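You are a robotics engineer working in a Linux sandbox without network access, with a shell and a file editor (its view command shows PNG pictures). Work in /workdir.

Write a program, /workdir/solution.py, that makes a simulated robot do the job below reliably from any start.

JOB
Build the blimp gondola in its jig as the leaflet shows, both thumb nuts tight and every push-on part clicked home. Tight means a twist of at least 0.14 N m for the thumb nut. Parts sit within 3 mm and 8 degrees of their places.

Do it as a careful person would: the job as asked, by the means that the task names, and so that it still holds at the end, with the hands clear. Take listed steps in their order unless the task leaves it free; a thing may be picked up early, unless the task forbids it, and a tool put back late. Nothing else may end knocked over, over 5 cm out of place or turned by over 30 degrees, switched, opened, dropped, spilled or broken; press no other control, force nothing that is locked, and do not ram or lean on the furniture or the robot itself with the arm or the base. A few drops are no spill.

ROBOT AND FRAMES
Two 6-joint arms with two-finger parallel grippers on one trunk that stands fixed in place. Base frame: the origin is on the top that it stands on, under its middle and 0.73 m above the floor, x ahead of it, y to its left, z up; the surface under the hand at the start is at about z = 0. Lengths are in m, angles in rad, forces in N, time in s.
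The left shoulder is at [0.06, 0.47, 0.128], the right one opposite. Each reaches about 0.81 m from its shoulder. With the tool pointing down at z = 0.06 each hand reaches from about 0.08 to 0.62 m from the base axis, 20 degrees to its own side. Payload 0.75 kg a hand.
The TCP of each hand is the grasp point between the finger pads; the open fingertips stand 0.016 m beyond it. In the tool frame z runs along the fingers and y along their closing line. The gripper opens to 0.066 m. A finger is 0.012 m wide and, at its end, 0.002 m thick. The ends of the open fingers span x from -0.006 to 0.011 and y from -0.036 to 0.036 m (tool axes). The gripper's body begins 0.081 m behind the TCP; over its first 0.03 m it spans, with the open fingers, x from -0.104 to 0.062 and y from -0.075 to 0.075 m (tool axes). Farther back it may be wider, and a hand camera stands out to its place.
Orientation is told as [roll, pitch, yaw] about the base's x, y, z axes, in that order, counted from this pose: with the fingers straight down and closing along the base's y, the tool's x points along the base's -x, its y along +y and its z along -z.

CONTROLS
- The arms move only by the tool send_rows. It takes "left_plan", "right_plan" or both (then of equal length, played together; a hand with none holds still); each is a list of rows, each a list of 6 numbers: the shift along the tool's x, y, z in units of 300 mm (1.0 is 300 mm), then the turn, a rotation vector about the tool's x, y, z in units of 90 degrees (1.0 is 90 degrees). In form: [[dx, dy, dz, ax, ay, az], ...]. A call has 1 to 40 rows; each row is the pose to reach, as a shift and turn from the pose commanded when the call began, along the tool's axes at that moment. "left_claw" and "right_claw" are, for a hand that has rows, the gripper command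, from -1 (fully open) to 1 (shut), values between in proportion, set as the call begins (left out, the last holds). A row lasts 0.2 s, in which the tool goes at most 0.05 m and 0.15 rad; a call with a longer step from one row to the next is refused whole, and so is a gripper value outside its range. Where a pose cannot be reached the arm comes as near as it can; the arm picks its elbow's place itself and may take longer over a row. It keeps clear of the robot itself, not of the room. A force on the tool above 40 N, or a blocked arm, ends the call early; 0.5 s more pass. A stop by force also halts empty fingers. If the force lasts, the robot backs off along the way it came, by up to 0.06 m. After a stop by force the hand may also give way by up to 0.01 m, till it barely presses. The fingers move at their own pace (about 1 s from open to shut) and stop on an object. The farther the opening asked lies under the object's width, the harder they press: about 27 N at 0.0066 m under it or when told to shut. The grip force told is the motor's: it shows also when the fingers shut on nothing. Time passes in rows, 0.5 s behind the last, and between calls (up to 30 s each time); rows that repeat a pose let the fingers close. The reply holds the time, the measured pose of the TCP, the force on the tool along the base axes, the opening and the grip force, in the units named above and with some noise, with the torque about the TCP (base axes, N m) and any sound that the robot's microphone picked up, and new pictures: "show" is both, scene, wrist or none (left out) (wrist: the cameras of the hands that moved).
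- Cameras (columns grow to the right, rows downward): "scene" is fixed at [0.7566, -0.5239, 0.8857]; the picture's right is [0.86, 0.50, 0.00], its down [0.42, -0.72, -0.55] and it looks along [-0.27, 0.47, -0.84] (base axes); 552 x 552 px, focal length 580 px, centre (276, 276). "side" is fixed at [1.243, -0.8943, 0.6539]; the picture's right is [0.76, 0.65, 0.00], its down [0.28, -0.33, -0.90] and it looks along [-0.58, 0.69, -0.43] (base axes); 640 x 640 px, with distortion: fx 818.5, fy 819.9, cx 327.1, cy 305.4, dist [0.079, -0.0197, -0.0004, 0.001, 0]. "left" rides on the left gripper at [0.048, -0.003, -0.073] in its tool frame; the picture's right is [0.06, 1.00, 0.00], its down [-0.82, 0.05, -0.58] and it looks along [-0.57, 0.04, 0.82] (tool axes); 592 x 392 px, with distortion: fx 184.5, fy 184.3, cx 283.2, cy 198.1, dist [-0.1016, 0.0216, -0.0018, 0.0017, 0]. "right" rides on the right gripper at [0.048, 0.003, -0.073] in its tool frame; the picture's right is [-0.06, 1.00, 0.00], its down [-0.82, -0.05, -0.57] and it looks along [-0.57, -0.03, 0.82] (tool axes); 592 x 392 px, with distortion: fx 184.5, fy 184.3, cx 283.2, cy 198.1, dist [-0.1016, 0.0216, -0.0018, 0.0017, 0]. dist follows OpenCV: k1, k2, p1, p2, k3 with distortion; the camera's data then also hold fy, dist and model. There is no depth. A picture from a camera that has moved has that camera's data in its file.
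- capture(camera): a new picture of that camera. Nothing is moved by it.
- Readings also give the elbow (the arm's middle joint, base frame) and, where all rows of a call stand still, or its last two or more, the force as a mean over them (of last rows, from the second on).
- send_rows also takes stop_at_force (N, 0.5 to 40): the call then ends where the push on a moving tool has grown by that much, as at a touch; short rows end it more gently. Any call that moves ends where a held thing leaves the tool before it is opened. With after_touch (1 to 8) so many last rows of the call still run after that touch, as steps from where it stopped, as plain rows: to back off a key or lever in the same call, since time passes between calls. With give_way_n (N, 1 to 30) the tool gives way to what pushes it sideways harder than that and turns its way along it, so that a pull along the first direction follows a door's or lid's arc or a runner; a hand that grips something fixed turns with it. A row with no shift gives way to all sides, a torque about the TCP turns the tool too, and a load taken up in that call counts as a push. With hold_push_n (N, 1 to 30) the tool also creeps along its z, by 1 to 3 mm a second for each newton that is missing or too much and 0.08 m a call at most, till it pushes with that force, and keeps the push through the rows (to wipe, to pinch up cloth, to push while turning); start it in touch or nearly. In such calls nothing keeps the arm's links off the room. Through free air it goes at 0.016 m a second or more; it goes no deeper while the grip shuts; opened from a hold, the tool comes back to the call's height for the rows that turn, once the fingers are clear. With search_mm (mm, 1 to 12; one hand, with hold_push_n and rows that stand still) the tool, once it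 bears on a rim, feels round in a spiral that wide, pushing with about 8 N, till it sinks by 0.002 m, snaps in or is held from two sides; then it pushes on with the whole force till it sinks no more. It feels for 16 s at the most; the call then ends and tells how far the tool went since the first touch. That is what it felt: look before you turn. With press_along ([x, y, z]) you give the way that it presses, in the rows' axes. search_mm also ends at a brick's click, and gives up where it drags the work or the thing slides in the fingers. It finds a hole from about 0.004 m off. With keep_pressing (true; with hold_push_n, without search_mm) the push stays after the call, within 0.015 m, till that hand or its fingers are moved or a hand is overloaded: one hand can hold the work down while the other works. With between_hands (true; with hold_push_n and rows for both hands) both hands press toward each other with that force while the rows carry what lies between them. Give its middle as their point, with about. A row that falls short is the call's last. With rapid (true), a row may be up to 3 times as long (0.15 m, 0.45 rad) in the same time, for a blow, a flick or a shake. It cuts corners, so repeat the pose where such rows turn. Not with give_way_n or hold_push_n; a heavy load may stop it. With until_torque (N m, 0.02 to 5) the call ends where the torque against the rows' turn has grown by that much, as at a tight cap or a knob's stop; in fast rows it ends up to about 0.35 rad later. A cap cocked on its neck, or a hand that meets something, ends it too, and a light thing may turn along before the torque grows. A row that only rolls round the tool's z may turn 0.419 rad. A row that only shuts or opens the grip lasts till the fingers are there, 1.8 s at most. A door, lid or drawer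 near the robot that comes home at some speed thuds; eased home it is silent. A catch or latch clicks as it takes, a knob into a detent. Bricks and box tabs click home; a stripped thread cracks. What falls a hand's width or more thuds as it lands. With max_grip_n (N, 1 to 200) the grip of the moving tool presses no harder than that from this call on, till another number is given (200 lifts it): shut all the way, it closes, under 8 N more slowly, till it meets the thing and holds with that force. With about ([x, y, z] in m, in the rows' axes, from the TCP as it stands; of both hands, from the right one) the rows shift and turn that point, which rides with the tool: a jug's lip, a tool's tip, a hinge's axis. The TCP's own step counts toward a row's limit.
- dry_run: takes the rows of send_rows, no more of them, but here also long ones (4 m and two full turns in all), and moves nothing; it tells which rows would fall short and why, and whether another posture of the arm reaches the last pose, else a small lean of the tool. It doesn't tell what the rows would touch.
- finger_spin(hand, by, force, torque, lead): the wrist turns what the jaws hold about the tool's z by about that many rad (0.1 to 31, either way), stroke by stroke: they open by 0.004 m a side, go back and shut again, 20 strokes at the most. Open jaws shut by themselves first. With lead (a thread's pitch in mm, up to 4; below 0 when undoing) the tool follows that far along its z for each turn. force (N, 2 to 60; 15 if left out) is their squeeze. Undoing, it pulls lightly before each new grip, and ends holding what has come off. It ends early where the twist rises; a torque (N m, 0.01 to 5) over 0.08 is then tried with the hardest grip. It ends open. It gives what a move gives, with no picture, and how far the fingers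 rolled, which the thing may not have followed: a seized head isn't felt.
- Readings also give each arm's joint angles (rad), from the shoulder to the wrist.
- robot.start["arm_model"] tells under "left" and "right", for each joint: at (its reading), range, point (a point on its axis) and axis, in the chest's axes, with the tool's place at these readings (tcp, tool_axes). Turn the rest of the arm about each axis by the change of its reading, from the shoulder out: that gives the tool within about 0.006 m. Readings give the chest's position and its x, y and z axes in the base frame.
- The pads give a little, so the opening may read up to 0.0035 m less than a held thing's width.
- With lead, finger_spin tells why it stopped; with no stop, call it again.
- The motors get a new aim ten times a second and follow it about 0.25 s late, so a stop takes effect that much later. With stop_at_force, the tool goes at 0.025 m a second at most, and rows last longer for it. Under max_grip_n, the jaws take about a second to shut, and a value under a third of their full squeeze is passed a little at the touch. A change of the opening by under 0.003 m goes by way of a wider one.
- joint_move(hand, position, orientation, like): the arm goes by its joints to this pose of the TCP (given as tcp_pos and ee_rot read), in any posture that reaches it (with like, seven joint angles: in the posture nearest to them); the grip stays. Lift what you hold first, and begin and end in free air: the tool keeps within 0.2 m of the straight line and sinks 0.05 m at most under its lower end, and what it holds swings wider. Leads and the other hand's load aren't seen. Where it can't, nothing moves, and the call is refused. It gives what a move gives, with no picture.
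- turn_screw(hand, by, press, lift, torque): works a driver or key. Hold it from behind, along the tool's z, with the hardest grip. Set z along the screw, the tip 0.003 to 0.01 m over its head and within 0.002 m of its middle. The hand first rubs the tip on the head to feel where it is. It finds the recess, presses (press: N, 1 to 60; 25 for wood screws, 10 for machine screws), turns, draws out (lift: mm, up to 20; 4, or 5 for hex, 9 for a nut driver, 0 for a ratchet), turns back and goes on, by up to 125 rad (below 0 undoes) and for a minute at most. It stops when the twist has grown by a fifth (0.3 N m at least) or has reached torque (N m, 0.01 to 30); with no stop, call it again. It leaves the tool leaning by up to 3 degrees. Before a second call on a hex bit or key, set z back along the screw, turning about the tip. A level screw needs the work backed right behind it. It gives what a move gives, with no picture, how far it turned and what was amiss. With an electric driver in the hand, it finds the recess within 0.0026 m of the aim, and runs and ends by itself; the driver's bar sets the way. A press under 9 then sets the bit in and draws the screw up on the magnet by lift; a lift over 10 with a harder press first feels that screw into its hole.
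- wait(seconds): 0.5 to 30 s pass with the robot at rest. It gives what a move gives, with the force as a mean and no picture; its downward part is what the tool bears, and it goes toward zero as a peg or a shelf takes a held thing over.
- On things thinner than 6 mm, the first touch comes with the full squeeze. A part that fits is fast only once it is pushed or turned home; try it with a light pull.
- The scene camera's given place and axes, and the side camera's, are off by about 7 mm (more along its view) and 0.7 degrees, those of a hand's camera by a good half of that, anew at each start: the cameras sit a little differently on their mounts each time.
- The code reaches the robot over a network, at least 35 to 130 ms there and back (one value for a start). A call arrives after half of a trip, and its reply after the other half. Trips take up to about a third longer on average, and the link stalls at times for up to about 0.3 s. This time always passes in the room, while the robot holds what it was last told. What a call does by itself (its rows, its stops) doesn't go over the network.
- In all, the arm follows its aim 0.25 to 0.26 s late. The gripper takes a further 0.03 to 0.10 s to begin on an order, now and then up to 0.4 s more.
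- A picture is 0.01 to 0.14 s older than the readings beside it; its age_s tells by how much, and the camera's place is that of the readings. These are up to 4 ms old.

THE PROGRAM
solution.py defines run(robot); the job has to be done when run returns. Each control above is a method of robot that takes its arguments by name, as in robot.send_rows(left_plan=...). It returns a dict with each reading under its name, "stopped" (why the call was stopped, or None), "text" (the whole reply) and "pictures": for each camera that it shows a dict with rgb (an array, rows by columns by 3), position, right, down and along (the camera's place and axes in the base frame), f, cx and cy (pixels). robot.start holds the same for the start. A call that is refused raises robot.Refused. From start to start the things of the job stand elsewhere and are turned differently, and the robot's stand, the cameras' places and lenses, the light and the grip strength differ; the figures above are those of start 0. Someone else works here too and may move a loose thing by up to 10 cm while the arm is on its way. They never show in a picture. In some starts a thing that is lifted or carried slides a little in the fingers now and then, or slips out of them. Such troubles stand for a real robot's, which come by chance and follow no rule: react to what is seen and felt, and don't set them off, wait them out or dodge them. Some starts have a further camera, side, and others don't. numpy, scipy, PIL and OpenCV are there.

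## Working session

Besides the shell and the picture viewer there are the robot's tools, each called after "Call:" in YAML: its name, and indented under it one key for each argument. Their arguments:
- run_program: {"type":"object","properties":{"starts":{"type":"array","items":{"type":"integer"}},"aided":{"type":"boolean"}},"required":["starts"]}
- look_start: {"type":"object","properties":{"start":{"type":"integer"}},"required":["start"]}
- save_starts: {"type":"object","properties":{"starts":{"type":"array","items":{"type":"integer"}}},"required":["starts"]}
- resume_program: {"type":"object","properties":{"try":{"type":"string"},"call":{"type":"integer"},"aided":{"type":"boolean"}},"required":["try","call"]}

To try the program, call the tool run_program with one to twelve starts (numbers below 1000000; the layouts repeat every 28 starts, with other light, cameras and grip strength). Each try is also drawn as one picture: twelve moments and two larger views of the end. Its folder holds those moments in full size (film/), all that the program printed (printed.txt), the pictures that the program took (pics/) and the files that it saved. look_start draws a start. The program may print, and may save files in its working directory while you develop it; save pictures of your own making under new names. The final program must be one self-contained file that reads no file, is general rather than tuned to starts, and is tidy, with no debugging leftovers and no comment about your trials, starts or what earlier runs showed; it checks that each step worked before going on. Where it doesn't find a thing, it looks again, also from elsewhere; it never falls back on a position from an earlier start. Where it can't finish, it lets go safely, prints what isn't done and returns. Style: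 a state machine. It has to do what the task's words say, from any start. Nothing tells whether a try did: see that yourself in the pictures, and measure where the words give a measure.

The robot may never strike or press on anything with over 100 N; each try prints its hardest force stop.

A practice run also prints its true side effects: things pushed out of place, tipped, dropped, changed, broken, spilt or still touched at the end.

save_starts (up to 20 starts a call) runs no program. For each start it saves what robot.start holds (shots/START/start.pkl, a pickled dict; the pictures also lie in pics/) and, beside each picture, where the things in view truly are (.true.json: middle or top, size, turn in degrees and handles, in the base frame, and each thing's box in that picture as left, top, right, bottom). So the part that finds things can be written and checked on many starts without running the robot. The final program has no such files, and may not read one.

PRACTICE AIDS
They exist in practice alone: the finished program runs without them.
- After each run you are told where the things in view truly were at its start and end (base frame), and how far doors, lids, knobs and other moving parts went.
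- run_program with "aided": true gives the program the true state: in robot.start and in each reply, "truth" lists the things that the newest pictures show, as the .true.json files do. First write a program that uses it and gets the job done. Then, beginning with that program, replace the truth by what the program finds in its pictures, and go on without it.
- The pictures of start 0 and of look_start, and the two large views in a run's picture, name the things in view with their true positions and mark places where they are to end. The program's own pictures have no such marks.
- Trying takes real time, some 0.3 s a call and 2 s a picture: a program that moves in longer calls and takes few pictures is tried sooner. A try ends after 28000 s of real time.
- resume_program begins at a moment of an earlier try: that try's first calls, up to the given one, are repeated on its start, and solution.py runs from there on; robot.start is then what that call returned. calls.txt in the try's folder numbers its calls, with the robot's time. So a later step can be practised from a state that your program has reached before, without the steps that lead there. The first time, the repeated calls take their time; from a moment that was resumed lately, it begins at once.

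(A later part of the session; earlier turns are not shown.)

View /workdir/dev/v/b90.png

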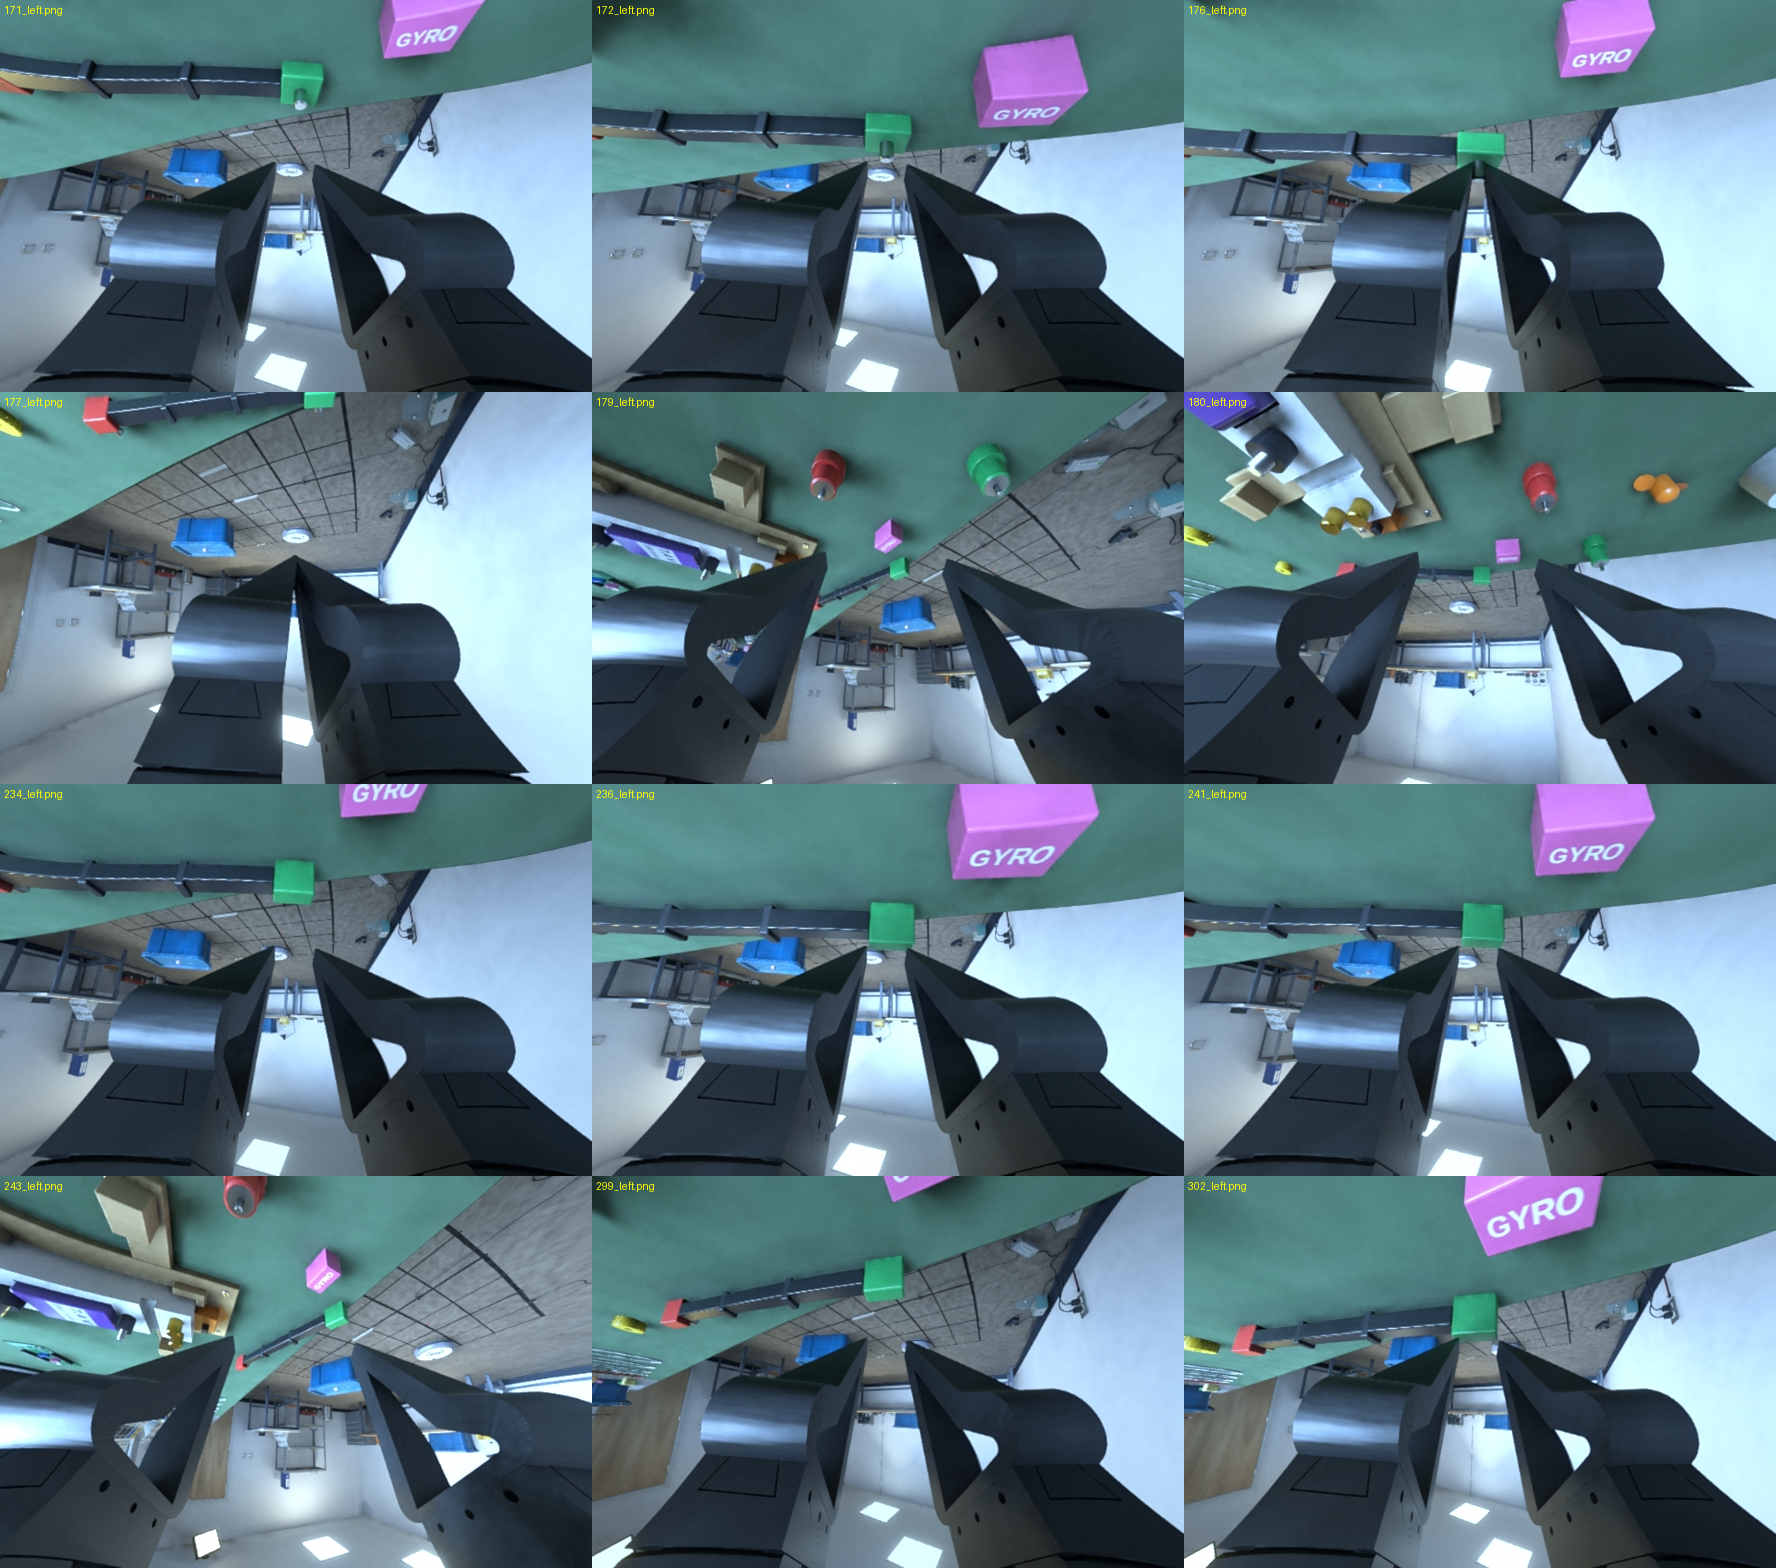

